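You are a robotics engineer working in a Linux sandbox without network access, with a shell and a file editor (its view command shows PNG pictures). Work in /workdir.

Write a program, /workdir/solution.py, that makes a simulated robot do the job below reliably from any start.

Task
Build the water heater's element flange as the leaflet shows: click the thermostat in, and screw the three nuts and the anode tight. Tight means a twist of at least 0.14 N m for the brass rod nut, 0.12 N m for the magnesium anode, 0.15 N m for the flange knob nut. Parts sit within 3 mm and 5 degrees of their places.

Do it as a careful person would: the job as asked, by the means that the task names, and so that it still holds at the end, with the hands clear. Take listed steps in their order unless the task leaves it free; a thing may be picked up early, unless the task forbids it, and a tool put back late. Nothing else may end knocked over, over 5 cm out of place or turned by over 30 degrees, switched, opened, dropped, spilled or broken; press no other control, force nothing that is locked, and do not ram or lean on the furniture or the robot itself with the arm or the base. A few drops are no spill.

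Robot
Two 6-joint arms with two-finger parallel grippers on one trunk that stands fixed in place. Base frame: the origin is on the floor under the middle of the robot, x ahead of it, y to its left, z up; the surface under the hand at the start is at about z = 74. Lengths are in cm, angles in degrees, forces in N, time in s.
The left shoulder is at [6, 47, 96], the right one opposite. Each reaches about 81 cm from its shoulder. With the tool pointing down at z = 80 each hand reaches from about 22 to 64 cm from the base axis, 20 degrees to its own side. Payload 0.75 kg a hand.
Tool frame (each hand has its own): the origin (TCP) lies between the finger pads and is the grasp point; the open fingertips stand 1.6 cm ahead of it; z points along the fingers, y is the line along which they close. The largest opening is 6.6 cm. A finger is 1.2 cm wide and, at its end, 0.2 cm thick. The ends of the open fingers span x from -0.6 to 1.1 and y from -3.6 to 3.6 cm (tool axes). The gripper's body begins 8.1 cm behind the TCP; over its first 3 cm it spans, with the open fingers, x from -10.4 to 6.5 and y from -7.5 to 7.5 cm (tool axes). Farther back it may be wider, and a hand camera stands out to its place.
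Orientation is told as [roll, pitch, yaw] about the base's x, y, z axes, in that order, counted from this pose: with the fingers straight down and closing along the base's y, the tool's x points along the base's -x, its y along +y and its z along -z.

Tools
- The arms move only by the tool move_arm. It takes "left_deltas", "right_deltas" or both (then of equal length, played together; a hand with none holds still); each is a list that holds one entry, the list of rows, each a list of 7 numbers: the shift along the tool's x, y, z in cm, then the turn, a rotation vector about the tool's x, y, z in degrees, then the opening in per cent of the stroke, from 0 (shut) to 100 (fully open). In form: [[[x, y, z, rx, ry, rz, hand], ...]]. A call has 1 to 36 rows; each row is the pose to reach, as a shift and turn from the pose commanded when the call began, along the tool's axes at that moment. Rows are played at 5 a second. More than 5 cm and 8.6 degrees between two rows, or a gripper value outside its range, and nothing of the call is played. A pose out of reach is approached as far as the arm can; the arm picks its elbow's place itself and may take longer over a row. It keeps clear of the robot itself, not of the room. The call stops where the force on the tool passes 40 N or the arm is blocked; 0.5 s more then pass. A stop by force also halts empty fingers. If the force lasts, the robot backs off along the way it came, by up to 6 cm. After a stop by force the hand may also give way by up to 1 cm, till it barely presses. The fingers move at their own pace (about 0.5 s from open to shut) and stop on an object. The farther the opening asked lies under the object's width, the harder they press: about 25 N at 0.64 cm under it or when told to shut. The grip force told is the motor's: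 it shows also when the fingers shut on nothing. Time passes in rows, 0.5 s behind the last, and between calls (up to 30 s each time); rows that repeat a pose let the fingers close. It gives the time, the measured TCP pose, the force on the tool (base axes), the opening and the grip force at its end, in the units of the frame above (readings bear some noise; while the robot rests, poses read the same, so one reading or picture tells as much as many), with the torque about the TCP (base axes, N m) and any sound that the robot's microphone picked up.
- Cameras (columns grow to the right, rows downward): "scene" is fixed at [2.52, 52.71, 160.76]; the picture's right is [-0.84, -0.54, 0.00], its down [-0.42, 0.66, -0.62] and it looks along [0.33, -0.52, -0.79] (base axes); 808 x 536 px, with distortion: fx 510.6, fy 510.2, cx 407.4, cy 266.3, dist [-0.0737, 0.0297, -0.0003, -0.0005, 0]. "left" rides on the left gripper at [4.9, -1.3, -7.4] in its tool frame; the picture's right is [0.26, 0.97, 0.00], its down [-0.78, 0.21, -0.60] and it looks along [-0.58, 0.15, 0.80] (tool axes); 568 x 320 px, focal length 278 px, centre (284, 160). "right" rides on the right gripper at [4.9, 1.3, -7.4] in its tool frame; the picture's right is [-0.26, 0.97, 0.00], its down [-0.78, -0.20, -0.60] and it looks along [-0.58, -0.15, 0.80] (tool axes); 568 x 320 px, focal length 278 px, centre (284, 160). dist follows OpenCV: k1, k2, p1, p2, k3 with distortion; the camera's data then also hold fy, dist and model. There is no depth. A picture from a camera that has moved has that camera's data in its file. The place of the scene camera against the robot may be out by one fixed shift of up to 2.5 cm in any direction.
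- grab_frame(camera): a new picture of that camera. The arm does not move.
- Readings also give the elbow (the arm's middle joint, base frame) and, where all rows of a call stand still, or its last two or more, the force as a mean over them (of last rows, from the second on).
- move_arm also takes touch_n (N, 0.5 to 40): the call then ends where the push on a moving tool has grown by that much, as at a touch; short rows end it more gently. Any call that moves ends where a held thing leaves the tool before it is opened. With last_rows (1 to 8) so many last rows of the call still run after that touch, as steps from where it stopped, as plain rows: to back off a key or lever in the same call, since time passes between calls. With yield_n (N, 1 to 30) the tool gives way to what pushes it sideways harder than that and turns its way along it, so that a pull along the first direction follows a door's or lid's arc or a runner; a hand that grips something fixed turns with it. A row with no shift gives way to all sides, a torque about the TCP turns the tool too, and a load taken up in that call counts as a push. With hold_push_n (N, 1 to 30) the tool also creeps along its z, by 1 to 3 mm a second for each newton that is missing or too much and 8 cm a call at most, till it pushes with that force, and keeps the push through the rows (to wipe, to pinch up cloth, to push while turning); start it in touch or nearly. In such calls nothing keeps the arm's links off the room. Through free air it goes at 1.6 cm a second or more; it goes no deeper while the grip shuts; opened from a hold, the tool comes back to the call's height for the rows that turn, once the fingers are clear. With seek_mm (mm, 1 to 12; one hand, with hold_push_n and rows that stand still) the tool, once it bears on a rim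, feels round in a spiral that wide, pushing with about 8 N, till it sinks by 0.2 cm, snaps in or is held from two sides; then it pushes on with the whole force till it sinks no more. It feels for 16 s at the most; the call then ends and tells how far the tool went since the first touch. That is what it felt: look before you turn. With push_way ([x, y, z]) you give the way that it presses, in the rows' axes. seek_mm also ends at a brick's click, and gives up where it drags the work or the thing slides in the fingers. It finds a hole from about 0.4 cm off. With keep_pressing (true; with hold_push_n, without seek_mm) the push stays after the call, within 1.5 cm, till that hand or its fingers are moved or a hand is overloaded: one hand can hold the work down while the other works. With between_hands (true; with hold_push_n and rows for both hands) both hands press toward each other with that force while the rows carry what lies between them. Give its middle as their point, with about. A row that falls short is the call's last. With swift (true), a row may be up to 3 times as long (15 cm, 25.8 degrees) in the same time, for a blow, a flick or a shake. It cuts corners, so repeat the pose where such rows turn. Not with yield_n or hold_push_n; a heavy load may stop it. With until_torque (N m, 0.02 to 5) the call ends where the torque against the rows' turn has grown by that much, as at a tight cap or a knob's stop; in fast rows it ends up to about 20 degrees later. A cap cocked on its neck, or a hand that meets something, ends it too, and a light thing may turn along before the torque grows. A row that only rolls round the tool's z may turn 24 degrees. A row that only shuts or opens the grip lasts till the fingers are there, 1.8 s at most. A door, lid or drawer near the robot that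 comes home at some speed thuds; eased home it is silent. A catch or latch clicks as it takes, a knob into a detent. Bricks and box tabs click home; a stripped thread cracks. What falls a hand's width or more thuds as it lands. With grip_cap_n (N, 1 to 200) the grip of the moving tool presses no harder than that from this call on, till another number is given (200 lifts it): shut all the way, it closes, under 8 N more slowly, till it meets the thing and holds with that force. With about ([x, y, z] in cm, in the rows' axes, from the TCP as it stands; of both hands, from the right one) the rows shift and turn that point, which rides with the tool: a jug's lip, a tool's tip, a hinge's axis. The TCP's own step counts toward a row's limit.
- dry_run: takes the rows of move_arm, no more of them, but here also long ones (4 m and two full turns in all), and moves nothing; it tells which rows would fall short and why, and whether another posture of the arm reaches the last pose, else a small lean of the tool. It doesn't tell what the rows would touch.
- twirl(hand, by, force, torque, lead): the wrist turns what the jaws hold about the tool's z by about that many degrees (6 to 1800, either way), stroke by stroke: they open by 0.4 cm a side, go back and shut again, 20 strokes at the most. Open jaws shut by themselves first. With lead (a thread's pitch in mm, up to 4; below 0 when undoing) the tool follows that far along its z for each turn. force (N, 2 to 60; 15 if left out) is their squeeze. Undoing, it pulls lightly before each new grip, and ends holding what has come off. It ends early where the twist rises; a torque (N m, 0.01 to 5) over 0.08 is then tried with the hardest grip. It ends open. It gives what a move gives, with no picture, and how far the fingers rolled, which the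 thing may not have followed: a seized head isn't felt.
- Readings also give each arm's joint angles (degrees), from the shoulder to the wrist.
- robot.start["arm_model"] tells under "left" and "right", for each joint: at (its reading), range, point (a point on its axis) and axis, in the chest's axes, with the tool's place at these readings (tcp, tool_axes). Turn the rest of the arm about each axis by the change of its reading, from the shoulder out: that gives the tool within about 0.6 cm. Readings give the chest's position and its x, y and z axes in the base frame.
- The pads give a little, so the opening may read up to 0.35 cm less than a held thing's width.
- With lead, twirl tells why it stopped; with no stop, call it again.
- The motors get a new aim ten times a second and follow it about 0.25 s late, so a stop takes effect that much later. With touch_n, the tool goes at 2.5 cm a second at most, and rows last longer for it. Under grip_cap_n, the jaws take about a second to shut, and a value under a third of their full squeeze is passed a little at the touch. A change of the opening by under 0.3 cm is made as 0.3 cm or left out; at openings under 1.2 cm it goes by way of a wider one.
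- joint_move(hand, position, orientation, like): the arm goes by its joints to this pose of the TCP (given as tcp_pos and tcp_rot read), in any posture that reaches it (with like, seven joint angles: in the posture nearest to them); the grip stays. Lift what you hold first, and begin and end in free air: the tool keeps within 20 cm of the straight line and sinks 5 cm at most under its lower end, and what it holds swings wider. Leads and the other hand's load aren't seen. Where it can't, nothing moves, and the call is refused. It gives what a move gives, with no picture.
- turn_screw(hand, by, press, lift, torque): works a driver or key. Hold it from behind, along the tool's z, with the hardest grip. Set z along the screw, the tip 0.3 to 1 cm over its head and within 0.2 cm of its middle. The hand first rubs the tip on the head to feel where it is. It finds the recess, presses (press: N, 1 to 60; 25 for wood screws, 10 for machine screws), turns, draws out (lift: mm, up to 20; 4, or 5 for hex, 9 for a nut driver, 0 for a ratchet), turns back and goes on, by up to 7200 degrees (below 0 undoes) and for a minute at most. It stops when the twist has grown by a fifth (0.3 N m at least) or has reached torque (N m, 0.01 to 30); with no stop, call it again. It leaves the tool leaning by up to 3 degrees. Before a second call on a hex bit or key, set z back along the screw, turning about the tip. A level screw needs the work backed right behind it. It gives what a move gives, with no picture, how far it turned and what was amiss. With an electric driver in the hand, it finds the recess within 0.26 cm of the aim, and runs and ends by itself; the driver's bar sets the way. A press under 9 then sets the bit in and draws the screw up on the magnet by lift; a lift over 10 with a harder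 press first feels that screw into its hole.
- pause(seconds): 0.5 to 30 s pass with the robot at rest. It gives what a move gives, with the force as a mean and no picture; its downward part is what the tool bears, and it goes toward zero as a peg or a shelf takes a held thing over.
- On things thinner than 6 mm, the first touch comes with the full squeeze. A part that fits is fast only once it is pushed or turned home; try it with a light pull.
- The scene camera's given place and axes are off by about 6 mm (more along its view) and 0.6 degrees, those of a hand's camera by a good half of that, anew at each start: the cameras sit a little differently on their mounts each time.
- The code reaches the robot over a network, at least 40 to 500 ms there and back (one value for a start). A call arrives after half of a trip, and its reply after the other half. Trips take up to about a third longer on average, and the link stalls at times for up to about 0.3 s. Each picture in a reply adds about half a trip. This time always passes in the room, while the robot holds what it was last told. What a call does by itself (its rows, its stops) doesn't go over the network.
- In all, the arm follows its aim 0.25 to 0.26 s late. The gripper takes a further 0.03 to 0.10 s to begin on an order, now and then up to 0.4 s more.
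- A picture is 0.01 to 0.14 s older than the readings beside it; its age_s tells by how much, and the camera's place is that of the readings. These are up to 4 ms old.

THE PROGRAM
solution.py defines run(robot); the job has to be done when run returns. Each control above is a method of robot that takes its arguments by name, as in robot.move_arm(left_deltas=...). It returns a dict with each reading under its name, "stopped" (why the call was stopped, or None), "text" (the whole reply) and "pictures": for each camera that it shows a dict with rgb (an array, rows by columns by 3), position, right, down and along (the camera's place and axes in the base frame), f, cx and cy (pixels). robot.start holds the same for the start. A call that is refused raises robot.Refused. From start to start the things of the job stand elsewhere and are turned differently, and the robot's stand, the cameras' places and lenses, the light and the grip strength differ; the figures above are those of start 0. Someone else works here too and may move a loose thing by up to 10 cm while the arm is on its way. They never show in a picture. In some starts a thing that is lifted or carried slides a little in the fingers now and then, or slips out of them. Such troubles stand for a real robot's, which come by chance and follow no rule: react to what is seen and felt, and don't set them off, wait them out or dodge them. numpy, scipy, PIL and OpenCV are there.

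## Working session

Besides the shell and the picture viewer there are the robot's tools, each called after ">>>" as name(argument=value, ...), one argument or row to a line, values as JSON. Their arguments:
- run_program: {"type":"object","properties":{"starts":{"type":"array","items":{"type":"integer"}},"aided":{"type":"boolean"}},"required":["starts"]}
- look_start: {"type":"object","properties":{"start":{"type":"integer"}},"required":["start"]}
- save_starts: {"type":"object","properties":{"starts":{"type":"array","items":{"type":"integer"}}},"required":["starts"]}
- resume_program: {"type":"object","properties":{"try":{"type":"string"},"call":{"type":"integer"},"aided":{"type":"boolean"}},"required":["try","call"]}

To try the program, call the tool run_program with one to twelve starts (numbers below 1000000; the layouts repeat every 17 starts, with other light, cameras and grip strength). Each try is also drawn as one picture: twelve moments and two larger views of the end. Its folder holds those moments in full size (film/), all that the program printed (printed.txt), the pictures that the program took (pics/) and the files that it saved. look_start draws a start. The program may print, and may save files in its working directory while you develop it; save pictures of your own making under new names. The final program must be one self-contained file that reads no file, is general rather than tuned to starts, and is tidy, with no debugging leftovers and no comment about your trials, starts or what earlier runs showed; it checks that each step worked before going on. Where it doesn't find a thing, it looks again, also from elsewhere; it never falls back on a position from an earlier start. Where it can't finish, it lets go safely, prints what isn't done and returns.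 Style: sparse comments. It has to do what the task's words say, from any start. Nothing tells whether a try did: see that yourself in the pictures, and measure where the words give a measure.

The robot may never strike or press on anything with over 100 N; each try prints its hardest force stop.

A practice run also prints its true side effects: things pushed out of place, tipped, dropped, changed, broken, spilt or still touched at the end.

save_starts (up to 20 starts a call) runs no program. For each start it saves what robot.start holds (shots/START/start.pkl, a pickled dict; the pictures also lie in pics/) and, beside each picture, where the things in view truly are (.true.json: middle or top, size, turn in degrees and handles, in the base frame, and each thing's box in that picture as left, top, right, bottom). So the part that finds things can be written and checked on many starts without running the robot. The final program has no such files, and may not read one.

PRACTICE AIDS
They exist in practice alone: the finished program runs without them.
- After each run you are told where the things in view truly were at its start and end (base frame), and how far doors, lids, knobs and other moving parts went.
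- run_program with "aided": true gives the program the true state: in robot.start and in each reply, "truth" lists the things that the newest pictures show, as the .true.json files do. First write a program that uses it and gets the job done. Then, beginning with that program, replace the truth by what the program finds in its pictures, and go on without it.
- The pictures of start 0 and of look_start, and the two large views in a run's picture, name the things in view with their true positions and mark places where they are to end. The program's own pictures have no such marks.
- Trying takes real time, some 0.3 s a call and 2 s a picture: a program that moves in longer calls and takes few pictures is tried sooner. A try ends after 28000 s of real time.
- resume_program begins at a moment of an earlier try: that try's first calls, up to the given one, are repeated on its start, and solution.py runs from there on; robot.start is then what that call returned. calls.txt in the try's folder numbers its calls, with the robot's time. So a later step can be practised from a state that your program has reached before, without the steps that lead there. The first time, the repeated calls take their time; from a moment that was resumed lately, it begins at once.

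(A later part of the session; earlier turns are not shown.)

```bash
cd /workdir && cat src/00_head.py src/10_arm.py src/40_cell.py
```

```text
"""Assembles the water heater's element flange in the order of its leaflet.

Lengths are in cm and angles in degrees. The arms are soft and their readings are
off by millimetres and degrees, so every part is steered by fitting its model to
the edges seen in the hand cameras.
"""
import contextlib
import copy
import functools
import itertools

import cv2
import numpy as np
from scipy.spatial import ConvexHull
from scipy.spatial.distance import cdist
from scipy.spatial.transform import Rotation

UP = np.array([0.0, 0.0, 1.0])
SIDES = ("left", "right")


def vec(*values):
    return np.array(values, float)


def unit(v):
    return v / np.maximum(np.linalg.norm(v, axis=-1, keepdims=True), 1e-9)


def turn(rotvec):
    return Rotation.from_rotvec(rotvec, degrees=True).as_matrix()


def rotvec(R):
    return Rotation.from_matrix(R).as_rotvec(degrees=True)


def rot_z(angle):
    c, s = np.cos(np.radians(angle)), np.sin(np.radians(angle))
    return np.array([[c, -s, 0], [s, c, 0], [0, 0, 1.0]])


def rot_y(angle):
    c, s = np.cos(np.radians(angle)), np.sin(np.radians(angle))
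    return np.array([[c, 0, s], [0, 1.0, 0], [-s, 0, c]])


def wrap(angle, period=360.0):
    return (angle + period / 2) % period - period / 2


def bearing(v):
    return np.degrees(np.arctan2(v[1], v[0]))


class Pose:
    def __init__(self, p=(0, 0, 0), R=None):
        self.p = np.array(p, float)
        self.R = np.eye(3) if R is None else np.array(R, float)

    def __matmul__(self, other):
        return Pose(self.p + self.R @ other.p, self.R @ other.R)

    def __call__(self, points):
        return np.asarray(points, float) @ self.R.T + self.p

    @property
    def inv(self):
        return Pose(-self.R.T @ self.p, self.R.T)

    @property
    def yaw(self):
        return bearing([self.R[0, 0] + self.R[1, 1], self.R[1, 0] - self.R[0, 1]])

    @property
    def lean(self):
        return np.degrees(np.arccos(np.clip(self.R[2, 2], -1, 1)))

    def shifted(self, d):
        return Pose(self.p + d, self.R)

    def turned(self, w, about=None):
        about, R = self.p if about is None else about, turn(w)
        return Pose(about + R @ (self.p - about), R @ self.R)

    def nudged(self, step):
        return Pose(self.p + step[:3], turn(step[3:]) @ self.R)

    def step_to(self, other):
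        return np.r_[other.p - self.p, rotvec(other.R @ self.R.T)]

    def toward(self, other, share):
        return self.nudged(self.step_to(other) * share)


# ---------------------------------------------------------------- the arms

DOWN = np.diag([-1.0, 1.0, -1.0])
UPPER_ARM, FOREARM, WRIST_TO_TCP = vec(5.955, 0, 30.0), 30.0, 19.97
JOINT_LOW, JOINT_HIGH = vec(-168, -98, 28, -163, 9, -168), vec(168, 69.5, 163, 163, 121, 168)
STIFFNESS, FRICTION = vec(2, 4, 4, 1, 1.8, 0.4), vec(0.15, 0.2, 0.18, 0.27, 0.2, 0.2)  # N m per degree, degrees
FULL_OPENING, SHOULDER_TORQUE = 6.6, 11.4


def tool_turn(heading, tilt):
    """Fingers tipped by tilt from straight down toward the heading, closing level."""
    return rot_z(heading) @ rot_y(-tilt) @ DOWN


class Trouble(Exception):
    """A step went wrong in a way that another attempt may mend."""


class Arm:
    """One arm in the frame of the work, with its errors, sag and friction learnt as it goes."""

    def __init__(self, robot, side, sounds):
        self.robot, self.sounds, self.side, self.sign = robot, sounds, side, -1 if side == "left" else 1
        self.shoulder = vec(*robot.start["chest position"]) + [6, -47 * self.sign, 0]
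        self.base = Pose()
        # Joint offsets, then shift and turn of the stand, then of the camera on its mount.
        self.errors = np.zeros(18)
        self.spread = np.r_[1.5, 1, 1, 3.5, 1.5, 2.5, 0.3, 0.3, 0.15, 0.2, 0.2, 0.3, 0.08, 0.08, 0.1, [0.15] * 3]
        # For each joint: sag beyond the model's, and the factor on the model's friction.
        self.drag_terms, self.drag_doubt = np.tile([0.0, 1.0], (6, 1)), np.tile(np.diag([0.06, 0.08]), (6, 1, 1))
        self.held, self.plan, self.load, self.grip = None, None, 0.0, FULL_OPENING
        self.adrift, self.sightings = True, 0.3
        self.read(robot.start)
        self.mount = self.told_mount = self.reading.inv @ camera_pose(robot.start["pictures"][side])
        self.aim, self.way, self.command = self.q, np.zeros(6), self.reading

    def read(self, reply):
        angles = Rotation.from_euler("xyz", reply[self.side + "_tcp_rot"], degrees=True)
        self.reading = Pose(reply[self.side + "_tcp_pos"], angles.as_matrix() @ DOWN)
        self.q = self.angles(self.reading.shifted(-self.shoulder))
        self.opening, self.reply, self.fresh = reply[self.side + "_opening"], reply, True
        self.sounds.append(str(reply.get("heard")))

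    def read_camera(self, picture):
        """Takes the joint angles from the camera's told place, which is steadier than the readings."""
        told = camera_pose(picture)
        if self.fresh:
            self.sightings, self.fresh = self.sightings + 1, False
            self.told_mount = self.told_mount.toward(self.reading.inv @ told, 1 / self.sightings)
        self.q = self.angles((told @ self.told_mount.inv).shifted(-self.shoulder))

    def links(self, q):
        """Joint axes, elbow, wrist and tool pose, counted from the shoulder."""
        waist = rot_z(self.sign * q[0])
        elbow, forearm = waist @ rot_y(q[1]) @ UPPER_ARM, waist @ rot_y(q[1] + q[2])
        wrist, hand = elbow + FOREARM * forearm[:, 2], forearm @ rot_z(self.sign * q[3]) @ rot_y(q[4])
        axes = [self.sign * UP, waist[:, 1], waist[:, 1], self.sign * forearm[:, 2], hand[:, 1], self.sign * hand[:, 2]]
        return axes, elbow, wrist, Pose(wrist + WRIST_TO_TCP * hand[:, 2], hand @ rot_z(self.sign * q[5]))

    def angles(self, pose):
        wrist, upper = pose.p - WRIST_TO_TCP * pose.R[:, 2], np.linalg.norm(UPPER_ARM)
        bend = np.arccos(np.clip((wrist @ wrist - upper ** 2 - FOREARM ** 2) / (2 * upper * FOREARM), -1, 1))
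        fall = np.arctan2(np.hypot(*wrist[:2]), wrist[2]) - np.arctan2(FOREARM * np.sin(bend), upper + FOREARM * np.cos(bend))
        crank, waist = np.arctan2(UPPER_ARM[0], UPPER_ARM[2]), bearing(wrist)
        M = (rot_z(waist) @ rot_y(np.degrees(fall + bend))).T @ pose.R
        return vec(self.sign * waist, np.degrees(fall - crank), np.degrees(bend + crank), self.sign * bearing(M[:, 2]),
                   np.degrees(np.arccos(np.clip(M[2, 2], -1, 1))), self.sign * bearing([-M[2, 0], M[2, 1]]))

    def calibrate(self, errors):
        self.errors = errors
        self.stand = self.base.inv @ Pose(self.shoulder + errors[6:9], turn(errors[9:12]))
        self.eye = self.mount @ Pose(errors[12:15], turn(errors[15:]))

    def tool_at(self, q):
        return self.stand @ self.links(q + self.errors[:6])[3]

    @property
    def tool(self):
        return self.tool_at(self.q)

    pose, chain = tool, []  # so that a held part can ride on the arm like on a node

    def solve(self, pose):
        return self.angles(self.stand.inv @ pose) - self.errors[:6]

    def slack(self, q):
        """Degrees by which the joints keep off their limits and off full stretch."""
        return np.minimum(np.asarray(q) - JOINT_LOW, JOINT_HIGH - np.asarray(q)).min()

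    def line(self, start, end, about=None):
        """Joint path along a straight line, or on an arc that keeps the point about on one."""
        step = start.step_to(end)
        n = int(max(1, np.linalg.norm(step[:3]) / 1.5, np.linalg.norm(step[3:]) / 4))
        pivot = Pose() if about is None else Pose(start.inv(about))
        return [self.solve((start @ pivot).toward(end @ pivot, k / n) @ pivot.inv) for k in range(1, n + 1)]

    def levers(self, q):
        """The torque in N m on each joint for a newton along each axis at the tool."""
        axes, elbow, wrist, tool = self.links(q)
        return np.cross(axes, tool.p - [0 * elbow, 0 * elbow, elbow, wrist, wrist, wrist]) / 100

    def strained(self, q, force):
        """Where to aim so that the tool, kept at q, pushes with a force."""
        return q + self.levers(q) @ force / STIFFNESS

    def weight(self, q):
        """The torque in N m on each joint from the arm's own weight, and from each newton of load."""
        lever, out = -self.levers(q)[:, 2], np.linalg.norm(self.links(q)[2][:2]) / 100
        upper = lever[1] - lever[2]
        return vec(0, 7.6 * upper + 7.5 * out + 3.7 * lever[1], 7.5 * (out - upper) + 3.7 * lever[2], 0, 0, 0), lever

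    def drag(self, q):
        """Sag and friction of the joints, which grow with the weight of the arm and its load."""
        weight, lever = self.weight(q)
        sag = 0.14 * weight + self.load * lever / STIFFNESS + self.drag_terms[:, 0]
        return sag, (FRICTION + 0.3 * np.abs(weight + self.load * lever) / STIFFNESS) * self.drag_terms[:, 1]

    def order(self, q, lead=0.0):
        """The pose to command so that the joints come to q."""
        sag, friction = self.drag(q)
        return self.links(q - sag + lead * friction)[3].shifted(self.shoulder)

    def lose_track(self):
        self.aim, self.way, self.adrift, self.command = self.q, np.zeros(6), True, self.order(self.q)

    def anchor(self):
        """Gives the arm a known command; a stop leaves it with an unknown one."""
        self.lose_track()
        pose = self.command
        angles = Rotation.from_matrix(pose.R @ DOWN).as_euler("xyz", degrees=True)
        try:
            self.read(self.robot.joint_move(hand=self.side, position=pose.p.tolist(), orientation=angles.tolist()))
        except self.robot.Refused:
            pass
        self.adrift = False

    def play(self, path, pace=2.5, grip=None, rest=1, free=True, lead=1, **options):
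        """Runs through joint positions at pace cm a row, leading each joint by its sag and friction."""
        if self.adrift and free:
            self.anchor()
        stations, since = [], self.aim
        for q in path:
            step = self.links(since)[3].step_to(self.links(q)[3])
            length = max(np.linalg.norm(step[:3]), np.linalg.norm(step[3:]) / 2.2, np.abs(q - since).max() / 3)
            n = int(np.ceil(max(length / pace, 1e-3)))
            stations += [since + (q - since) * k / n for k in range(1, n + 1)]
            since = q
        self.grip = self.grip if grip is None else float(np.clip(grip, 0, FULL_OPENING))
        commands, run = [], np.zeros(6)
        for q in stations:
            move = q - self.aim
            run = np.where(move * run < 0, 0, run) + move
            self.aim, self.way = q, np.clip(self.way + move / 0.04, -1, 1)
            commands.append(self.order(q, lead * self.way))
        self.send(commands + commands[-1:] * rest, options)
        if free and not self.load:
            self.learn_drag(np.abs(run) > 1.0)

    def send(self, commands, options):
        poses = []
        for before, pose in zip([self.command] + commands, commands):
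            step = before.step_to(pose)
            n = int(max(np.linalg.norm(step[:3]) / 4.8, np.linalg.norm(step[3:]) / 8.4)) + 1
            poses += [before.toward(pose, k / n) for k in range(1, n + 1)]
        for first in range(0, len(poses), 36):
            steps = [self.command.inv @ pose for pose in poses[first:first + 36]]
            rows = [np.r_[s.p, rotvec(s.R), 100 * self.grip / FULL_OPENING].round(4).tolist() for s in steps]
            try:
                reply = self.robot.move_arm(**{self.side + "_deltas": [rows]}, **options)
            except self.robot.Refused as refusal:
                reply = {**self.reply, "stopped": str(refusal), "heard": None}
            self.read(reply)
            self.command = poses[first + len(rows) - 1]
            if reply["stopped"] or "out of reach" in reply["text"]:
                self.lose_track()
                raise Trouble(f"the {self.side} arm stopped: {reply['stopped'] or 'out of reach'}")

    def learn_drag(self, moved):
        """A Kalman step on each moved joint's sag and friction."""
        miss, friction = self.q - self.aim, self.drag(self.aim)[1] / self.drag_terms[:, 1]
        for j in np.flatnonzero(moved & (np.abs(miss) < 2)):
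            P, h = self.drag_doubt[j] + np.diag([0.002, 0.001]), vec(1, -self.way[j] * friction[j])
            gain = P @ h / (h @ P @ h + 0.03 + 0.1 * miss[j] ** 2)
            self.drag_terms[j] = np.clip(self.drag_terms[j] + gain * miss[j], [-1, 0.3], [1, 2])
            self.drag_doubt[j] = P - np.outer(gain, h @ P)

    def glide(self, pose, **options):
        self.play(self.line(self.tool_at(self.aim), pose), **options)

    def slide(self, *offsets, rest=1, **options):
        """Shifts the command through offsets; the robot plays pure shifts more exactly than turns."""
        self.aim = self.solve(self.tool_at(self.aim).shifted(offsets[-1]))
        self.send([self.command.shifted(self.stand.R.T @ d) for d in offsets + offsets[-1:] * rest], options)

    def come_down(self, pose):
        """The last short way down, less what the arm is off by so far."""
        miss = self.tool_at(self.aim).step_to(self.tool)
        self.glide(pose.nudged(-0.7 * miss), pace=0.35)
        high = self.tool.p[2] - pose.p[2]
        if high > 0.2:
            self.slide(-min(high, 0.5) * UP)

    def bear_down(self, force):
        self.play([self.strained(self.q, -force * UP)], rest=2, free=False)

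    def relax(self):
        """Takes back what the command lies beyond the tool, so that the fingers bear on nothing."""
        self.play([self.q], free=False, lead=0)

    def settle(self, pose, tolerance, point, sway=1.0):
        """Comes down on a pose again and again, always by the same way, so that friction repeats itself."""
        goal, q = pose(point), self.solve(pose)
        lifted = q - np.r_[[0.4, 1.0, 1.4] + 2.6 * self.drag(q)[1][:3], 0, 0, 0]
        top = self.stand.R @ (self.links(lifted)[2] - self.links(q)[2]) * [sway, sway, 1]
        if np.abs(self.tool.step_to(pose)[3:]).max() > 0.6 or np.linalg.norm(self.tool(point) - goal) > 0.6:
            self.play([self.solve(pose.shifted(0.5 * top)), self.solve(pose.shifted(0.05 * top))], pace=1.2)
        for share in (0.6, 1, 0.8):
            miss = self.tool(point) - goal
            if share != 0.6 and np.linalg.norm(miss * [1, 1, 0.3]) < tolerance:
                break
            self.slide(*(np.outer([1, 1, 0.6, 0.3, 0.1, 0], top) - share * miss))
            self.aim = q

    def squeeze(self, opening):
        """Opens or shuts the fingers while the arm stays as it is."""
        self.grip = float(np.clip(opening, 0, FULL_OPENING))
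        self.slide(np.zeros(3))


# ---------------------------------------------------------------- the work cell

REST = vec(-10, -40, 135, 0, 80, 0)
CLEAR_SIGHT = vec(-0.69, -0.12, 0.71)  # from the right camera, just past the fingertips


def moved(balls, pose):
    return np.c_[pose(balls[:, :3]), balls[:, 3]]


class Cell:
    """Both arms and all that stands round them: moves clear of things and looks at them."""

    def __init__(self, robot):
        self.robot, self.sounds = robot, []
        self.arms = [Arm(robot, side, self.sounds) for side in SIDES]
        self.carrier = Part("carrier", Pose())
        self.carrier.seated = self.carrier.datum = True
        self.parts = [self.carrier]
        self.mishaps, self.leaflet_span = [], [-32, 32]
        # One Kalman filter holds the errors of both arms and the carrier's shift and turn.
        self.errors = np.zeros(39)
        self.doubt = np.diag(np.r_[self.arms[0].spread, self.arms[1].spread, 2.5, 2.5, 2] ** 2)
        self.set_origin(Pose([48, 0, BOARD_HEIGHT]))

    @property
    def clicked(self):
        """Whether the thermostat was last heard to snap in, not to pop out."""
        heard = " ".join(self.sounds)
        return heard.rfind("snap") > heard.rfind("pop")

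    def calibrate(self, errors):
        base = self.origin.nudged(np.r_[errors[36:38], 0, 0, 0, errors[38]])
        for arm, own in zip(self.arms, (errors[:18], errors[18:36])):
            arm.base = base
            arm.calibrate(own)

    def loosen(self, shift):
        """The carrier stands free and may have crept."""
        self.doubt[36:, 36:] += np.diag(vec(shift, shift, 6 * shift) ** 2)

    def set_origin(self, origin):
        self.origin = origin
        self.calibrate(self.errors)
        self.furnish()

    def furnish(self):
        self.platform_edge = 17.7 - self.arms[0].base.p[0]
        table = slab(-30, 60, -80, 80, -9, TABLE)
        platform = slab(self.platform_edge - 60, self.platform_edge, -70, 70, 2.5, 8.5)
        leaflet = [slab(17.5 + 0.3 * z, 40, *self.leaflet_span, z, z + 6) for z in range(-1, 26, 6)]
        walls = [slab(-60, 60, 66, 80, -9, 90), slab(-60, 60, -80, -66, -9, 90)]
        self.room = np.array([BOARD, table, platform, *leaflet, *walls])
        self.platform = Node(Pose(), solids=[Solid(*platform[:2], *platform[6:], platform[2:4])])

    def loose(self, kind=None):
        return [part for part in self.parts if not part.seated and not part.parent and kind in (None, part.kind)]

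    def with_riders(self, part):
        return [part] + [other for other in self.parts if other.parent is part]

    def besides(self, things):
        return [part for part in self.parts if part not in things]

    def mishaps_near(self, part):
        return sum(np.linalg.norm(place - part.middle) < 3 for place in self.mishaps)

    def other(self, arm):
        return self.arms[arm is self.arms[0]]

    def arm_balls(self, arm, q, hand):
        _, elbow, wrist, tool = arm.links(q + arm.errors[:6])
        limbs = np.r_[np.linspace(elbow / 3, elbow, 4), np.linspace(elbow, wrist, 8)[1:]]
        return moved(np.r_[moved(hand, tool), np.c_[limbs, np.full(len(limbs), 3.6)]], arm.stand)

    def gaps(self, arm, path, opening=None, ignore=(), loaded=True):
        """For each joint position, the distance of each ball of the arm (and its load) from the things."""
        hand = hand_balls(arm.grip if opening is None else opening, arm.sign)
        if loaded and arm.held:
            hand = np.r_[arm.held.balls(arm.held.local), hand]
        balls = np.concatenate([self.arm_balls(arm, q, hand) for q in path])
        gaps = bulk_gap(self.room, balls)
        for part in self.parts:
            if part is not arm.held and part not in ignore:
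                gaps = np.minimum(gaps, part.gap(balls))
        return gaps.reshape(len(path), -1)

    def apart(self, arm, path, theirs=None):
        """For each joint position, the distance from the other arm at all of its positions."""
        other = self.other(arm)
        hand, their_hand = hand_balls(FULL_OPENING, arm.sign)[::2], hand_balls(FULL_OPENING, other.sign)[::2]
        mine = np.concatenate([self.arm_balls(arm, q, hand) for q in path])
        theirs = np.concatenate([self.arm_balls(other, q, their_hand) for q in theirs or [other.aim]])
        return ((cdist(mine[:, :3], theirs[:, :3]) - theirs[:, 3]).min(1) - mine[:, 3]).reshape(len(path), -1).min(1) - 2

    def is_free(self, arm, a, b, margin):
        """Whether the way from a to b keeps a margin from all things, as far as its ends allow."""
        n = int(np.abs(b - a).max() / 2.2) + 3
        path, gain = np.linspace(a, b, n), 0.15 * margin * np.arange(n)[:, None]
        gaps = np.c_[self.gaps(arm, path), self.apart(arm, path)]
        ends = np.minimum(gaps[0] + gain, gaps[-1] + gain[::-1])
        return (gaps >= np.minimum(ends - 0.2 * np.abs(ends) - 0.1, margin)).all()

    def route(self, arm, goal, margin=2.0):
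        """Corners of a way to a joint position, over or round whatever is there."""
        def detours(q):
            tool = arm.tool_at(q)
            poses = [tool.shifted(h * UP - back * tool.R[:, 2]) for h, back in ((5, 0), (2, 6), (12, 0), (12, 7), (22, 2), (24, 9))]
            found = [np.clip(arm.solve(pose), JOINT_LOW, JOINT_HIGH) for pose in poses]
            return [q] + [v for v in found if np.abs(v - q).max() < 75 and self.gaps(arm, [v]).min() > 0.75 * margin]

        if self.is_free(arm, arm.aim, goal, margin):
            return [goal]
        outs = [v for v in detours(arm.aim) if self.is_free(arm, arm.aim, v, margin)]
        ins = [v for v in detours(goal) if self.is_free(arm, v, goal, margin)]
        middles = [[], *[[v] for v in (REST, (REST + goal) / 2 - [0, 15, 0, 0, 0, 0], REST + [35, 0, -20, 0, 10, 0])]]
        routes = [[arm.aim, a, *m, b, goal] for a in outs for b in ins for m in middles[:1 if arm.held else 4]]
        routes.sort(key=lambda r: np.linalg.norm(np.diff(r, axis=0) * [1, 1, 1, 0.3, 0.3, 0.2], axis=1).sum())
        for route in routes:
            if all(self.is_free(arm, a, b, margin) for a, b in zip(route[1:-2], route[2:-1])):
                return [q for a, b in zip(route[:-2], route[1:-1]) if np.abs(b - a).max() > 0.01 for q in (b, b)] + [goal]

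    def make_way(self, arm, path):
        other = self.other(arm)
        if not other.held and self.apart(arm, path).min() < 1.5:
            self.travel(other, REST)

    def travel(self, arm, goal, grip=None):
        other = self.other(arm)
        if goal is not REST:
            self.make_way(arm, [goal])
        route = self.route(arm, goal)
        if route is None and goal is not REST and not other.held:
            self.travel(other, REST)
            route = self.route(arm, goal)
        route = route or self.route(arm, goal, 0.7)
        if route is None:
            raise Trouble(f"no free way for the {arm.side} arm")
        if np.abs(goal - arm.aim).max() > 0.01:
            arm.play(route, pace=2.5 if arm.held else 3.5)
        if grip not in (None, arm.grip) and not arm.held:
            arm.squeeze(grip)

    def view_pose(self, arm, point, heading, tilt, distance):
        R = tool_turn(heading, tilt)
        return Pose(point - R @ (unit(CLEAR_SIGHT * [1, arm.sign, 1]) * distance + arm.eye.p), R)

    def hand_node(self, arm):
        return Node(arm.tool, screens=hand_screens(arm.opening))

    def snap(self, arm):
        """A picture with its camera placed by the arm's model."""
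        picture = self.robot.grab_frame(camera=arm.side)["pictures"][arm.side]
        arm.read_camera(picture)
        view = View(picture, Node(arm.tool @ arm.eye))
        view.arm, view.q, view.opening = arm, arm.q, arm.opening
        view.screens = [Node(arm.eye.inv, parent=view.node, screens=hand_screens(arm.opening)), self.hand_node(self.other(arm))]
        return view

    def camera_model(self, view):
        """Pose of the view's camera by the arm's model, and its change with each of the arm's errors."""
        arm, J = view.arm, np.zeros((6, 39))
        pose = arm.tool_at(view.q) @ arm.eye
        for k in [*(np.arange(18) + 18 * self.arms.index(arm)), 36, 37, 38]:
            self.calibrate(self.errors + 0.01 * np.eye(39)[k])
            J[:, k] = pose.step_to(arm.tool_at(view.q) @ arm.eye) / 0.01
        self.calibrate(self.errors)
        return pose, J

    def learn_from(self, view, reach=0):
        """Fits the camera to the seated parts and takes the result into the arm's model."""
        pose, J = self.camera_model(view)
        spread = J @ self.doubt @ J.T + np.diag(vec(0.035, 0.035, 0.035, 0.1, 0.1, 0.1) ** 2)
        node, things = view.node, [part for part in self.parts if part.datum]
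        screens = self.besides(things)
        node.local, node.prior, node.info = pose, pose, np.linalg.inv(spread)
        if reach:
            swing_camera(view, things, screens, reach, (-4, 0, 4))
        hits, share = refine([view], things, screens, (10, 8, 6, 4, 3, 2) if reach else (5, 3, 2, 2))
        miss = pose.step_to(node.pose)
        locked = hits > (60 if reach else 20) and share > 0.55 and miss @ node.info @ miss < 60
        if locked:
            gain = self.doubt @ J.T @ node.info
            self.doubt = self.doubt - gain @ (spread - node.cov) @ gain.T
            self.errors = self.errors + gain @ miss
            self.calibrate(self.errors)
        else:
            node.local = pose
        node.info = None
        view.score = hits, share, miss
        return locked

    def look(self, arm):
        view = self.snap(arm)
        for reach in (0, 12, 40):
            if self.learn_from(view, reach):
                break
        return view

    def fit(self, part, views, sigma, reaches=(10, 7, 5, 3, 2)):
        """Moves the part onto its outline in the views; gives count and share of the edges found."""
        lever, things = np.eye(6), self.with_riders(part)
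        if part.parent:
            lever[:3, 3:] = np.radians(np.cross(part.pose.p - part.parent.tool(PAD), np.eye(3)))
        part.put(part.pose, part.parent)
        part.info = np.linalg.inv(lever @ np.diag(np.square(sigma)) @ lever.T)
        found = refine(views, things, self.besides(things), reaches)
        part.info = None
        return found

    def in_sight(self, arm, q, points, ignore):
        """The share of the points that the arm's camera would see from q."""
        eye, hidden = (arm.tool_at(q) @ arm.eye).p, np.zeros(len(points), bool)
        for node in self.besides(ignore) + [self.platform, self.hand_node(self.other(arm))]:
            back = node.pose.inv
            hidden |= np.any([crossed(planes, back(eye), back(points)) for planes in node.screens], 0)
        return 1 - hidden.mean()

    def find_view(self, arm, part, pose, point, heading, tilt, distance, theirs=None):
        """Joint position near the wished view of a point from which the part, at a pose, shows well."""
        skin, best = pose(part.skin), (np.inf, None)
        reach = np.linalg.norm(skin - point, axis=1)
        marks = skin[reach <= max(np.median(reach), 7)]
        wishes = itertools.product((0, 12, -12, 25, -25, 40, -40, 60, -60), (0, 8, -8, 16, -16, 25, -25, 35, -35), (0, 2.5, 5, 9, 14))
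        for cost, dh, dt, dd in sorted((abs(dh) / 12 + abs(dt) / 12 + dd / 2.5, dh, dt, dd) for dh, dt, dd in wishes):
            q = arm.solve(self.view_pose(arm, point, heading + dh, tilt + dt, distance + dd))
            if cost < best[0] and arm.slack(q) > 3 and self.gaps(arm, [q], FULL_OPENING).min() > 1.5:
                cost += 12 * (1 - self.in_sight(arm, q, marks, self.with_riders(part)))
                if cost < best[0] and (not theirs or self.apart(arm, [q], theirs)[0] > 1.6):
                    best = cost, q
        if best[1] is None:
            raise Trouble(f"the {arm.side} camera cannot get a view of the {part.kind}")
        return best[1]
```

```bash
cd /workdir && cat src/20_fit.py src/25_hand.py src/30_parts.py
```

```text
# ---------------------------------------------------------------- fitting models to pictures

# Colour mixes that rise toward the inside of a thing; "any" takes every edge.
TONES = {"dark": (-0.33, -0.34, -0.33), "light": (0.33, 0.34, 0.33), "red": (0.9, -1.1, 0.0),
         "blue": (-0.7, -0.3, 1.25), "brass": (0.7, 0.5, -1.6), "any": None}


class Solid:
    """An upright cylinder (r), box (r a pair) or regular prism (sides) of a model."""

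    def __init__(self, x, y, z0, z1, r, tone="any", rims="top bottom side", sides=0, phase=0.0, hole=False):
        self.centre, self.z0, self.z1, self.r = vec(x, y), z0, z1, r
        self.tone, self.rims, self.hole = tone, rims.split(), hole
        self.round = np.isscalar(r) and not sides
        if np.isscalar(r):
            a = np.radians(phase) + np.arange(sides or 20) * 2 * np.pi / (sides or 20)
            self.corners = self.centre + r * np.c_[np.cos(a), np.sin(a)]
        else:
            self.corners = self.centre + vec(*r) * [(1, 1), (-1, 1), (-1, -1), (1, -1)]
        run = np.roll(self.corners, -1, 0) - self.corners
        self.normals = unit(np.c_[run[:, 1], -run[:, 0], 0 * run[:, 0]])
        reach = (self.normals[:, :2] * self.corners).sum(1)
        self.planes = np.r_[np.c_[self.normals, 0.03 - reach], [[0, 0, 1, 0.03 - z1], [0, 0, -1, z0 + 0.03]]]

    def outline(self, eye, gap):
        """Rows of point, tangent, outward direction and rim number of the outline seen from eye."""
        if self.round:
            n = int(np.clip(2 * np.pi * self.r / gap, 10, 120))
            a = np.arange(n) * 2 * np.pi / n
            out = np.c_[np.cos(a), np.sin(a), 0 * a]
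            ring = self.centre + self.r * out[:, :2]
            to_eye = eye[:2] - self.centre
            half = np.arccos(min(1.0, self.r / max(np.linalg.norm(to_eye), 1e-6)))
            a = np.arctan2(to_eye[1], to_eye[0]) + vec(-half, half) if half else vec()
            post_out = np.c_[np.cos(a), np.sin(a), 0 * a]
            posts = self.centre + self.r * post_out[:, :2]
        else:
            ring, out = [], []
            for a, b, normal in zip(self.corners, np.roll(self.corners, -1, 0), self.normals):
                n = max(1, int(np.linalg.norm(b - a) / gap))
                ring += list(a + (b - a) * (np.arange(n)[:, None] + 1) / (n + 1))
                out += [normal] * n
            ring, out = np.array(ring), np.array(out)
            facing = ((eye[:2] - self.corners) * self.normals[:, :2]).sum(1) > 0
            edge = facing != np.roll(facing, 1)
            posts, post_out = self.corners[edge], unit(self.normals + np.roll(self.normals, 1, 0))[edge]
        front = ((eye[:2] - ring) * out[:, :2]).sum(1) > 0
        along = np.cross(UP, out)
        parts = [np.zeros((0, 10))]
        for number, name, z, up in ((0, "top", self.z1, 1), (1, "bottom", self.z0, -1)):
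            face_seen = (eye[2] - z) * up > 0
            if self.hole:
                use, outward = np.full(len(ring), face_seen), out
            else:
                use, outward = front != face_seen, out + up * UP
                if name == "top" and "face" in self.rims and face_seen:
                    use, outward = use | front, out
            if name in self.rims:
                parts.append(np.c_[ring, np.full(len(ring), z), along, outward, np.full(len(ring), number)][use])
        if "side" in self.rims and not self.hole:
            n = max(1, int((self.z1 - self.z0) / gap))
            z = self.z0 + (self.z1 - self.z0) * (np.arange(n) + 1) / (n + 1)
            for post, outward in zip(posts, post_out):
                parts.append(np.c_[np.tile(post, (n, 1)), z, np.tile(np.r_[UP, outward, 2], (n, 1))])
        return np.concatenate(parts)


def crossed(planes, eye, points):
    """Which sight lines from eye to points pass through the convex body with these planes."""
    a = planes[:, :3] @ eye + planes[:, 3]
    slope = (points - eye) @ planes[:, :3].T
    t = -a / np.where(np.abs(slope) < 1e-9, 1e-9, slope)
    enter = np.where(slope <= -1e-9, t, 0).max(1)
    leave = np.where(slope > -1e-9, t, 1).min(1)
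    return np.maximum(enter, 0) < np.minimum(leave, 1)


class Node:
    """A camera or thing whose pose is refined; with a parent it rides on that node."""

    def __init__(self, pose, sigma=None, parent=None, solids=(), screens=()):
        self.local, self.parent, self.solids = pose, parent, solids
        self.prior = pose
        self.info = self.cov = None
        if sigma is not None:
            sigma = np.asarray(sigma, float)
            self.info = np.linalg.inv(sigma) if sigma.ndim == 2 else np.diag(sigma ** -2.0)
        self.screens = [s.planes for s in solids if not s.hole] + list(screens)

    @property
    def pose(self):
        return self.parent.pose @ self.local if self.parent else self.local

    @property
    def chain(self):
        return ([self] if self.info is not None else []) + (self.parent.chain if self.parent else [])

    def local_of(self, pose):
        return self.parent.pose.inv @ pose if self.parent else pose

    def nudge(self, step):
        self.local = self.local_of(self.pose.nudged(step))

    def strain(self):
        return (self.parent.pose @ self.prior if self.parent else self.prior).step_to(self.pose)


def camera_pose(picture):
    axes = np.c_[picture["right"], picture["down"], picture["along"]]
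    return Pose(picture["position"], Rotation.from_matrix(axes).as_matrix())


class View:
    def __init__(self, picture, node):
        self.node, self.rgb, self.screens, self.arm = node, np.asarray(picture["rgb"]), [], None
        self.focal = vec(picture["f"], picture.get("fy", picture["f"]))
        self.middle = vec(picture["cx"], picture["cy"]) - 0.5
        self.dist = np.asarray(picture.get("dist", np.zeros(5)), float)
        self.size = vec(*self.rgb.shape[1::-1])
        smooth = cv2.GaussianBlur(self.rgb.astype(np.float32), (0, 0), 0.7)
        self.smooth = smooth * (130.0 / max(np.percentile(smooth[::4, ::4, 1], 70), 40.0))

    def project(self, points):
        c = self.node.pose.inv(points)
        u = c[..., :2] / np.maximum(c[..., 2:], 0.05)
        r2 = np.minimum((u ** 2).sum(-1, keepdims=True), 2.0)
        return u * (1 + self.dist[0] * r2 + self.dist[1] * r2 ** 2) * self.focal + self.middle

    def ray(self, pixels):
        u = d = (np.asarray(pixels, float) - self.middle) / self.focal
        for _ in range(5):
            r2 = (u ** 2).sum(-1, keepdims=True)
            u = d / (1 + self.dist[0] * r2 + self.dist[1] * r2 ** 2)
        return unit(np.concatenate([u, np.ones_like(u[..., :1])], -1)) @ self.node.pose.R.T

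    def on_level(self, pixels, z):
        ray, eye = self.ray(pixels), self.node.pose.p
        return eye + ray * (z - eye[2]) / np.minimum(ray[..., 2:], -0.02)

    def sample(self, pixels, image=None):
        flat = pixels.reshape(len(pixels), -1, 2).astype(np.float32)
        values = cv2.remap(self.smooth if image is None else image, flat, None, cv2.INTER_LINEAR,
                           borderMode=cv2.BORDER_REPLICATE)
        return values.reshape(pixels.shape[:-1] + values.shape[2:])

    def sees(self, points, nodes, border=4):
        pixels, pose = self.project(points), self.node.pose
        seen = ((pixels > border) & (pixels < self.size - 1 - border)).all(1) & (pose.inv(points)[:, 2] > 1)
        for node in nodes:
            if node.screens and seen.any():
                back = node.pose.inv
                eye, local = back(pose.p), back(points[seen])
                seen[seen] = ~np.any([crossed(planes, eye, local) for planes in node.screens], 0)
        return seen


class Edges:
    """The model edges that one view should show."""

    def __init__(self, view, things, screens, spacing=4.0):
        eye, rows = view.node.pose.p, [np.zeros((0, 13))]
        for i, thing in enumerate(things):
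            pose = thing.pose
            local_eye = pose.inv(eye)
            for j, solid in enumerate(thing.solids):
                if solid.rims:
                    far = np.linalg.norm(local_eye - np.r_[solid.centre, np.clip(local_eye[2], solid.z0, solid.z1)])
                    o = solid.outline(local_eye, max(far, 6.0) * spacing / view.focal[0])
                    labels = np.tile([i, j, list(TONES).index(solid.tone)], (len(o), 1))
                    rows.append(np.c_[pose(o[:, :3]), o[:, 3:6] @ pose.R.T, o[:, 6:9] @ pose.R.T, o[:, 9], labels])
        rows = np.concatenate(rows)
        rows = rows[view.sees(rows[:, :3], [*things, *screens, *view.screens])]
        self.view, self.things, self.points, self.outward = view, things, rows[:, :3], rows[:, 6:9]
        self.rim, self.thing, self.solid, self.tone = rows[:, 9:].T.astype(int)
        self.pixels = view.project(self.points)
        self.along = unit(view.project(self.points + 0.01 * rows[:, 3:6]) - self.pixels)
        normal = self.along[:, ::-1] * [1, -1]
        side = ((view.project(self.points + 0.01 * self.outward) - self.pixels) * normal).sum(1)
        self.normal = normal * np.where(side < 0, -1, 1)[:, None]

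    def response(self, drop):
        """Edge strength from the fall in colour toward the outside, per sample and its tone."""
        strength = np.linalg.norm(drop, axis=-1) * 0.58
        for number, mix in enumerate(TONES.values()):
            if mix:
                strength[self.tone == number] = drop[self.tone == number] @ np.float32(mix)
        return strength

    def match(self, reach):
        """Finds the best edge within reach pixels along each normal."""
        self.offset = self.strength = np.zeros(len(self.pixels))
        if not len(self.pixels):
            return self
        s = np.arange(-reach - 1.5, reach + 1.75, 0.5)
        line = self.pixels[:, None] + self.normal[:, None] * s[:, None]
        profile = sum(self.view.sample(line + self.along[:, None] * t) for t in (-1.3, 0, 1.3)) / 3
        r, s = self.response(profile[:, :-2] - profile[:, 2:]), s[1:-1]
        peak = (r[:, 1:-1] >= r[:, :-2]) & (r[:, 1:-1] > r[:, 2:]) & (r[:, 1:-1] > 0)
        value = np.where(peak, r[:, 1:-1] / (np.abs(r[:, 1:-1]) + 6) * np.exp(-(s[1:-1] / (reach + 0.5)) ** 2), 0)
        k, i = value.argmax(1) + 1, np.arange(len(r))
        a, b, c = r[i, k - 1], r[i, k], r[i, k + 1]
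        self.offset = s[k] + 0.5 * np.clip(0.5 * (c - a) / np.maximum(2 * b - a - c, 1e-6), -0.5, 0.5)
        self.strength = np.where(value.max(1) > 0, b * b / (b * b + 16), 0)
        return self

    def jacobian(self, nodes):
        """How each sample moves along its normal with the shift and turn of each node."""
        grad = np.stack([((self.view.project(self.points + 0.002 * e) - self.pixels) * self.normal).sum(1) / 0.002
                         for e in np.eye(3)], 1)
        J = np.zeros((len(grad), 6 * len(nodes)))
        for k, node in enumerate(nodes):
            sign = vec(*[node in thing.chain for thing in self.things])[self.thing] - (node in self.view.node.chain)
            lever = np.radians(np.cross(self.points - node.pose.p, grad))
            J[:, 6 * k:6 * k + 6] = np.c_[grad, lever] * sign[:, None]
        return J

    def support(self):
        """Count of the samples that lie on an edge, and of all; holes tell most and count double."""
        weight = 1 + vec(*[self.things[i].solids[j].hole for i, j in zip(self.thing, self.solid)])
        return vec(weight @ (self.strength * (np.abs(self.offset) < 1.1)), weight.sum())

    def best_shift(self, reach, rolls=(0,), mask=None):
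        """The shift and roll of the samples in the picture that puts most of them on edges."""
        view, use = self.view, np.ones(len(self.pixels), bool) if mask is None else mask
        if use.sum() < 6:
            return np.zeros(2), 0.0, 0.0
        soft = cv2.GaussianBlur(view.smooth, (0, 0), 1.0)
        gx, gy = cv2.Sobel(soft, -1, 1, 0, scale=0.125), cv2.Sobel(soft, -1, 0, 1, scale=0.125)
        steps = np.arange(-reach, reach + 0.1, 2.0 if reach > 14 else 1.0)
        shifts = np.stack(np.meshgrid(steps, steps), -1).reshape(-1, 2)
        centre, best = self.pixels[use].mean(0), (-1.0, None, None)
        for roll in rolls:
            spin = rot_z(roll)[:2, :2]
            at = ((self.pixels - centre) @ spin.T + centre)[:, None] + shifts
            normal = (self.normal @ spin.T).astype(np.float32)[:, None, None]
            dx, dy = view.sample(at, gx), view.sample(at, gy)
            r = self.response(-dx * normal[..., 0] - dy * normal[..., 1])
            r = np.maximum(r - 0.6 * np.linalg.norm(dx * normal[..., 1] - dy * normal[..., 0], axis=-1), 0)
            score = (r / (r + 3))[use].mean(0) * (1 - 0.15 * (shifts ** 2).sum(1) / reach ** 2)
            if score.max() > best[0]:
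                best = (score.max(), shifts[score.argmax()], roll)
        return best[1], best[2], best[0]


def swing_camera(view, things, screens, reach, rolls=(0,)):
    """Turns the camera so that the things' outlines fall roughly on their edges."""
    edges = Edges(view, things, screens, 7.0)
    shift, roll, score = edges.best_shift(reach, rolls)
    if score:
        centre = edges.pixels.mean(0)
        goal = (edges.pixels - centre) @ rot_z(roll)[:2, :2].T + centre + shift
        swing = Rotation.align_vectors(view.ray(edges.pixels), view.ray(goal))[0]
        view.node.nudge(np.r_[0, 0, 0, swing.as_rotvec(degrees=True)])
    return score


def refine(views, things, screens=(), reaches=(6, 4, 3, 2, 2)):
    """Moves all free nodes till the outlines lie on the pictures' edges; gives count and share of those found."""
    nodes = list(dict.fromkeys(n for owner in [v.node for v in views] + list(things) for n in owner.chain))
    for reach in reaches:
        found = [Edges(view, things, screens).match(reach) for view in views]
        J = np.concatenate([e.jacobian(nodes) for e in found])
        offset, strength = np.concatenate([e.offset for e in found]), np.concatenate([e.strength for e in found])
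        prior = np.zeros((J.shape[1],) * 2)
        for k, node in enumerate(nodes):
            prior[6 * k:6 * k + 6, 6 * k:6 * k + 6] = node.info
        pull, step = prior @ np.concatenate([node.strain() for node in nodes]), np.zeros(J.shape[1])
        for scale in vec(0.8, 0.5, 0.35, 0.25, 0.25) * reach:
            weight = 0.7 * strength / (1 + ((offset - J @ step) / scale) ** 2) ** 2
            H = J.T @ (J * weight[:, None]) + prior
            step = np.linalg.solve(H, J.T @ (weight * offset) - pull)
        cov = np.linalg.inv(H)
        for k in sorted(range(len(nodes)), key=lambda k: -len(nodes[k].chain)):
            nodes[k].nudge(step[6 * k:6 * k + 6])
            nodes[k].cov = cov[6 * k:6 * k + 6, 6 * k:6 * k + 6]
    refine.found = [Edges(view, things, screens).match(2) for view in views]
    hits, count = sum(edges.support() for edges in refine.found)
    return hits, hits / max(count, 1)


# ---------------------------------------------------------------- the shape of the hand

# Cross sections of a finger in the tool frame: z, then its span in x and in y from the opening.
FINGER = np.array([(1.7, -0.2, 0.8, 0.0, 0.2), (-1.3, -1.25, 1.4, 0.25, 1.5), (-3.2, -1.9, 2.2, 0.4, 2.3),
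                   (-5.6, -2.8, 2.9, 0.5, 2.7), (-8.0, -2.2, 2.2, 0.0, 2.7)])
BODY_BOXES = (((-2.2, 2.2), (-7.5, 7.5), (-10.6, -8.1)), ((-10.4, -2), (-2.2, 2.2), (-14.5, -9.3)),
              ((-3.5, 3), (-3.2, 3.2), (-24, -10)))


class FingerEdge:
    """A straight edge of a finger; it stands in for a solid when the camera is fitted to its hand."""
    tone, rims, hole, centre, z0, z1 = "dark", ["top"], True, vec(0, 0), 0, 0

    def __init__(self, a, b, outward):
        self.a, self.b, self.outward = a, b, outward

    def outline(self, eye, gap):
        n = int(np.linalg.norm(self.b - self.a) / gap)
        points = self.a + (self.b - self.a) * np.linspace(0.15, 0.85, n)[:, None]
        return np.c_[points, np.tile(np.r_[unit(self.b - self.a), self.outward, 0], (n, 1))]


def finger_edges(opening):
    edges = []
    for flip in (vec(1, 1, 1), vec(1, -1, 1)):
        a, b = vec(-0.21, opening / 2 + 0.03, 1.625) * flip, vec(0.79, opening / 2 + 0.07, 1.71) * flip
        edges += [FingerEdge(a, b, UP), FingerEdge(a, a + vec(-1.05, 0.285, -3) * flip, vec(-1, -1, 0) * flip),
                  FingerEdge(b, b + vec(0.47, 1.19, -2.5) * flip, vec(1, 1, 0) * flip)]
    return edges


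def finger_corners(sections, opening, side):
    return [(x, side * (opening / 2 + y), z) for z, x0, x1, y0, y1 in sections for x in (x0, x1) for y in (y0, y1)]


def hand_screens(opening):
    """Convex pieces of the hand that block a camera's sight."""
    pieces = [finger_corners(FINGER[k:k + 2], opening, side) for k in range(3) for side in (1, -1)]
    pieces += [list(itertools.product(*box)) for box in BODY_BOXES]
    return [np.unique(ConvexHull(p).equations.round(4), axis=0) - [0, 0, 0, 0.1] for p in pieces]


def hand_balls(opening, sign):
    """Balls (x, y, z, radius) that fill the hand, fine at the fingertips."""
    balls = []
    for z in (1.6, 1.1, 0.6, 0.0, -0.7, -1.5, -2.4, -3.4, -4.5, -5.6, -7.0):
        x0, x1, y0, y1 = (np.interp(-z, -FINGER[:, 0], column) for column in FINGER.T[1:])
        r = (y1 - y0) / 2
        for x in np.linspace(x0 + 0.8 * r, x1 - 0.8 * r, 3 if z > -1 else 4):
            balls += [(x, side * (opening / 2 + y0 + r), z, r) for side in (1, -1)]
    balls += [(x, y, -9.3, 1.5) for x in (-1.0, 1.0) for y in np.linspace(-6.4, 6.4, 8)]
    balls += [(-2.3, y, -9.6, 1.3) for y in np.linspace(-4.4, 4.4, 6)]
    balls += [(x, y, z, 1.4) for x, z in ((-4.8, -12.3), (-7.4, -11.9), (-9.3, -11), (-9.7, -12.6), (-7.5, -13.4)) for y in (-0.9, 0.9)]
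    balls += [(-0.3, 0, z, 3.2) for z in np.arange(-12, -23, -2.5)]
    return np.array(balls + [(5.8, 1.5 * sign, -8.6, 1.4), (3.6, 1.2 * sign, -9, 0.8)])


def fit_mount(arm, pictures):
    """Finds where the camera truly sits from the open fingers in its pictures; tells whether it did."""
    hand, fits = Node(Pose(), solids=finger_edges(arm.opening)), []
    for depth in (0, -0.5, 0.5, -1, 1):
        camera = Node(arm.told_mount, [0.3, 0.3, 0.6, 0.3, 0.3, 0.3])
        camera.nudge(np.r_[depth * camera.pose.R[:, 2], 0, 0, 0])
        views = [View(picture, camera) for picture in pictures]
        for view in views:
            view.smooth = np.clip(view.smooth, 30, 70) * 2
        fits.append((refine(views, [hand], reaches=(22, 16, 10, 6, 4, 3, 2))[1], camera.pose))
    share, pose = max(fits, key=lambda fit: fit[0])
    arm.mount = pose if share > 0.7 else arm.told_mount
    return share > 0.7


# ---------------------------------------------------------------- the parts

# The frame of the work has its origin under the middle of the carrier, on the board.
BOARD_HEIGHT, TABLE = 74.9, -0.9
ROD, SOCKET, BOSS, STUDS = vec(0, 1.2), vec(-3.4, -2.0), vec(1.2, -3.1), (vec(0, 7), vec(0, -7))
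PEDESTAL_TOP, ROD_TOP, SOCKET_TOP, SHOULDER_TOP, STUD_TOP = 3.6, 17.8, 1.5, 3.5, 5.4
BLOCK_HEIGHT, GASKET_SEAT, CUP_TOP = 2.6, 3.75, 4.5
FLANGE_WEIGHT, FLANGE_BALANCE = 6.5, vec(0, 0.35, 3)


def post(x, y, r, z0, z1, ring=0.0):
    return (x, y, 0, 0, ring, r, z0, z1)


def slab(x0, x1, y0, y1, z0, z1):
    return ((x0 + x1) / 2, (y0 + y1) / 2, (x1 - x0) / 2, (y1 - y0) / 2, 0, 0, z0, z1)


BOARD = vec(*slab(-21, 15, -45, 45, -9, 0))


def bulk_gap(bulk, balls):
    """Distance of each ball from the nearest of some posts, rings and slabs."""
    d = np.abs(balls[:, None, :2] - bulk[:, :2]) - bulk[:, 2:4]
    a = np.linalg.norm(np.maximum(d, 0), axis=-1) + np.minimum(d.max(-1), 0)
    a = np.where(bulk[:, 4] > 0, np.abs(a - bulk[:, 4]), a) - bulk[:, 5]
    b = np.maximum(bulk[:, 6] - balls[:, 2:3], balls[:, 2:3] - bulk[:, 7])
    return (np.hypot(np.maximum(a, 0), np.maximum(b, 0)) + np.minimum(np.maximum(a, b), 0)).min(1) - balls[:, 3]


FACE = "top bottom side face"
# For each kind: the solids whose edges show, and the bulk that takes up room.
SHAPES = {
    "carrier": ([Solid(0, 0, 0, 0.76, (6, 9), "dark"), Solid(*ROD, 1, 3.4, 2.41, "light", FACE),
                 Solid(*ROD, 3.6, 17.6, 0.276, "any", "top side"),
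                 *[Solid(*s, 1, 3.5, 0.8, "any", "side", 6) for s in STUDS],
                 *[Solid(*s, 3.5, 5.2, 0.27, "any", "top side") for s in STUDS],
                 Solid(*SOCKET, 1, 1.48, (1.3, 1.59), "light", "top face"),
                 Solid(*SOCKET, 1, 1.48, (0.99, 1.3), "dark", "top", hole=True)],
                [slab(-6, 6, -9, 9, 0, 1), post(*ROD, 2.45, 1, PEDESTAL_TOP), post(*ROD, 0.3, 1, ROD_TOP),
                 post(*SOCKET, 2, 1, 1.5), *[post(*s, 0.8, 1, 3.5) for s in STUDS],
                 *[post(*s, 0.3, 1, STUD_TOP) for s in STUDS]]),
    "block": ([Solid(0, 0, 0.1, 2.45, 2.3), Solid(0, 0, 0, BLOCK_HEIGHT, 0.4, "dark", "top bottom", hole=True)],
              [post(0, 0, 2.3, 0, BLOCK_HEIGHT)]),
    "nut": ([Solid(0, 0, 0.37, 1.33, 1.15, "brass"), Solid(0, 0, 0, 0.35, 0.83, "brass", "bottom side"),
             Solid(0, 0, 0, 1.45, 0.28, "dark", "top bottom", hole=True)],
            [post(0, 0, 1.25, 0, 1.4)]),
    "knob": ([Solid(0, 0, 0.37, 2.33, 1.2, "red"), Solid(0, 0, 0, 0.3, 0.86, "brass"),
              Solid(0, 0, 2.3, 2.42, 0.65, "brass", "top face"), Solid(0, 0, 0, 2.45, 0.4, "dark", "top bottom", hole=True)],
             [post(0, 0, 1.3, 0, 2.4)]),
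    "thermostat": ([Solid(0, 0, 0, 2.15, (0.98, 1.28), "red"), Solid(0, 0, 2.2, 12.4, 0.24, "red", "top side")],
                   [slab(-1, 1, -1.3, 1.3, 0, 2.2), post(0, 0, 0.25, 2.2, 12.5)]),
    "tray": ([Solid(0, 0, 0, 0.63, (1.74, 2.03), "any", FACE)], [slab(-1.75, 1.75, -2.05, 2.05, 0, 0.65)]),
    "flange": ([Solid(0, 0, 0.05, 0.25, 8.17, "blue"), Solid(0, 0, 0.3, 1.18, 4.53, "any", "top face"),
                Solid(*ROD, 1.2, 15.3, 2.64, "any", "top side"), Solid(*SOCKET, 1.2, 10.8, 0.54, "any", "side"),
                Solid(*BOSS, 1.2, 2.3, 0.815, "light", "top face", 6), Solid(*BOSS, 1.2, 2.3, 0.41, "dark", "top", hole=True),
                *[Solid(*s, 0, 0.25, 0.45, "any", "top", hole=True) for s in STUDS]],
               [post(0, 0, 8.15, 0, 0.25), post(0, 0, 4.6, 0, 1.2), post(*ROD, 2.65, 0, 15.6), post(*SOCKET, 0.55, 0, 11.4),
                post(*BOSS, 0.82, 0, 2.3)]),
    "gasket": ([Solid(0, 0, 0, 1.2, 5.58, "dark")], [post(0, 0, 0.47, 0, 1.2, ring=5.13)]),
    "anode": ([Solid(0, 0, 1.0, 18.3, 1.05, "any", "bottom side"), Solid(0, 0, 18.2, 18.33, 1.05, "light", "top face"),
               Solid(0, 0, 18.2, 18.5, 0.9, "any", ""), Solid(0, 0, 0.05, 1.0, 0.33, "dark", "bottom side")],
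              [post(0, 0, 1.05, 0, 18.5)]),
    "cup": ([Solid(0, 0, 0, 4.4, 2.3, "any", FACE)], [post(0, 0, 0.6, 0, CUP_TOP, ring=1.8)]),
}


class Grooves:
    """The straight lips of a block's eight dark grooves; they stand in for a solid."""
    tone, rims, hole, centre, z0, z1 = "dark", ["side"], True, vec(0, 0), 0.3, 2.2

    def outline(self, eye, gap):
        rows = []
        for middle, side in itertools.product(range(0, 360, 45), (-1, 1)):
            out, along, _ = rot_z(middle + 7 * side).T
            if unit((eye - 2.3 * out)[:2]) @ out[:2] > 0.35:
                rows += [np.r_[2.3 * out + z * UP, UP, side * along, 2] for z in np.arange(self.z0, self.z1, gap)]
        return np.reshape(rows, (-1, 10))


# A finer model of a block, for when its yaw is known.
GROOVED = [Solid(0, 0, 0.1, 2.35, 2.3, rims="bottom"), Solid(0, 0, 2.3, BLOCK_HEIGHT, 2.13, rims="top face"),
           SHAPES["block"][0][1], Grooves()]


class Part(Node):
    def __init__(self, kind, pose, parent=None):
        solids, bulk = SHAPES[kind]
        super().__init__(pose, parent=parent, solids=solids)
        self.kind, self.bulk = kind, np.array(bulk, float)
        self.seated = self.datum = False
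        self.trust, self.distance = 0.0, np.inf  # how well and from how far it was last seen
        self.height = self.bulk[:, 7].max()
        self.radius = (np.linalg.norm(np.abs(self.bulk[:, :2]) + self.bulk[:, 2:4], axis=1) + self.bulk[:, 4:6].sum(1)).max()
        rings = []
        for x, y, hx, hy, ring, r, z0, z1 in self.bulk:
            reach = np.hypot(hx, hy) + ring + r
            a = np.linspace(0, 2 * np.pi, int(6 + 3 * reach), endpoint=False)
            for z in np.linspace(z0, z1, int(2 + (z1 - z0) / 3)):
                rings.append(np.c_[x + reach * np.cos(a), y + reach * np.sin(a), 0 * a + z])
        self.skin = np.concatenate(rings)

    def put(self, pose, parent=None):
        self.parent = parent
        self.local = self.prior = self.local_of(pose)

    @property
    def middle(self):
        return self.pose([0, 0, self.height / 2])

    def balls(self, pose, girth=1.0):
        return np.c_[pose(self.skin * [girth, girth, 1]), np.zeros(len(self.skin))]

    def gap(self, balls):
        gaps = np.full(len(balls), 9.0)
        near = np.linalg.norm(balls[:, :3] - self.middle, axis=1) < np.hypot(self.radius, self.height / 2) + 4 + balls[:, 3]
        gaps[near] = bulk_gap(self.bulk, np.c_[self.pose.inv(balls[near, :3]), balls[near, 3]])
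        return gaps

    def clashes(self, other):
        return other.gap(self.balls(self.pose.shifted(0.3 * UP), 0.6)).min() < -0.1
```

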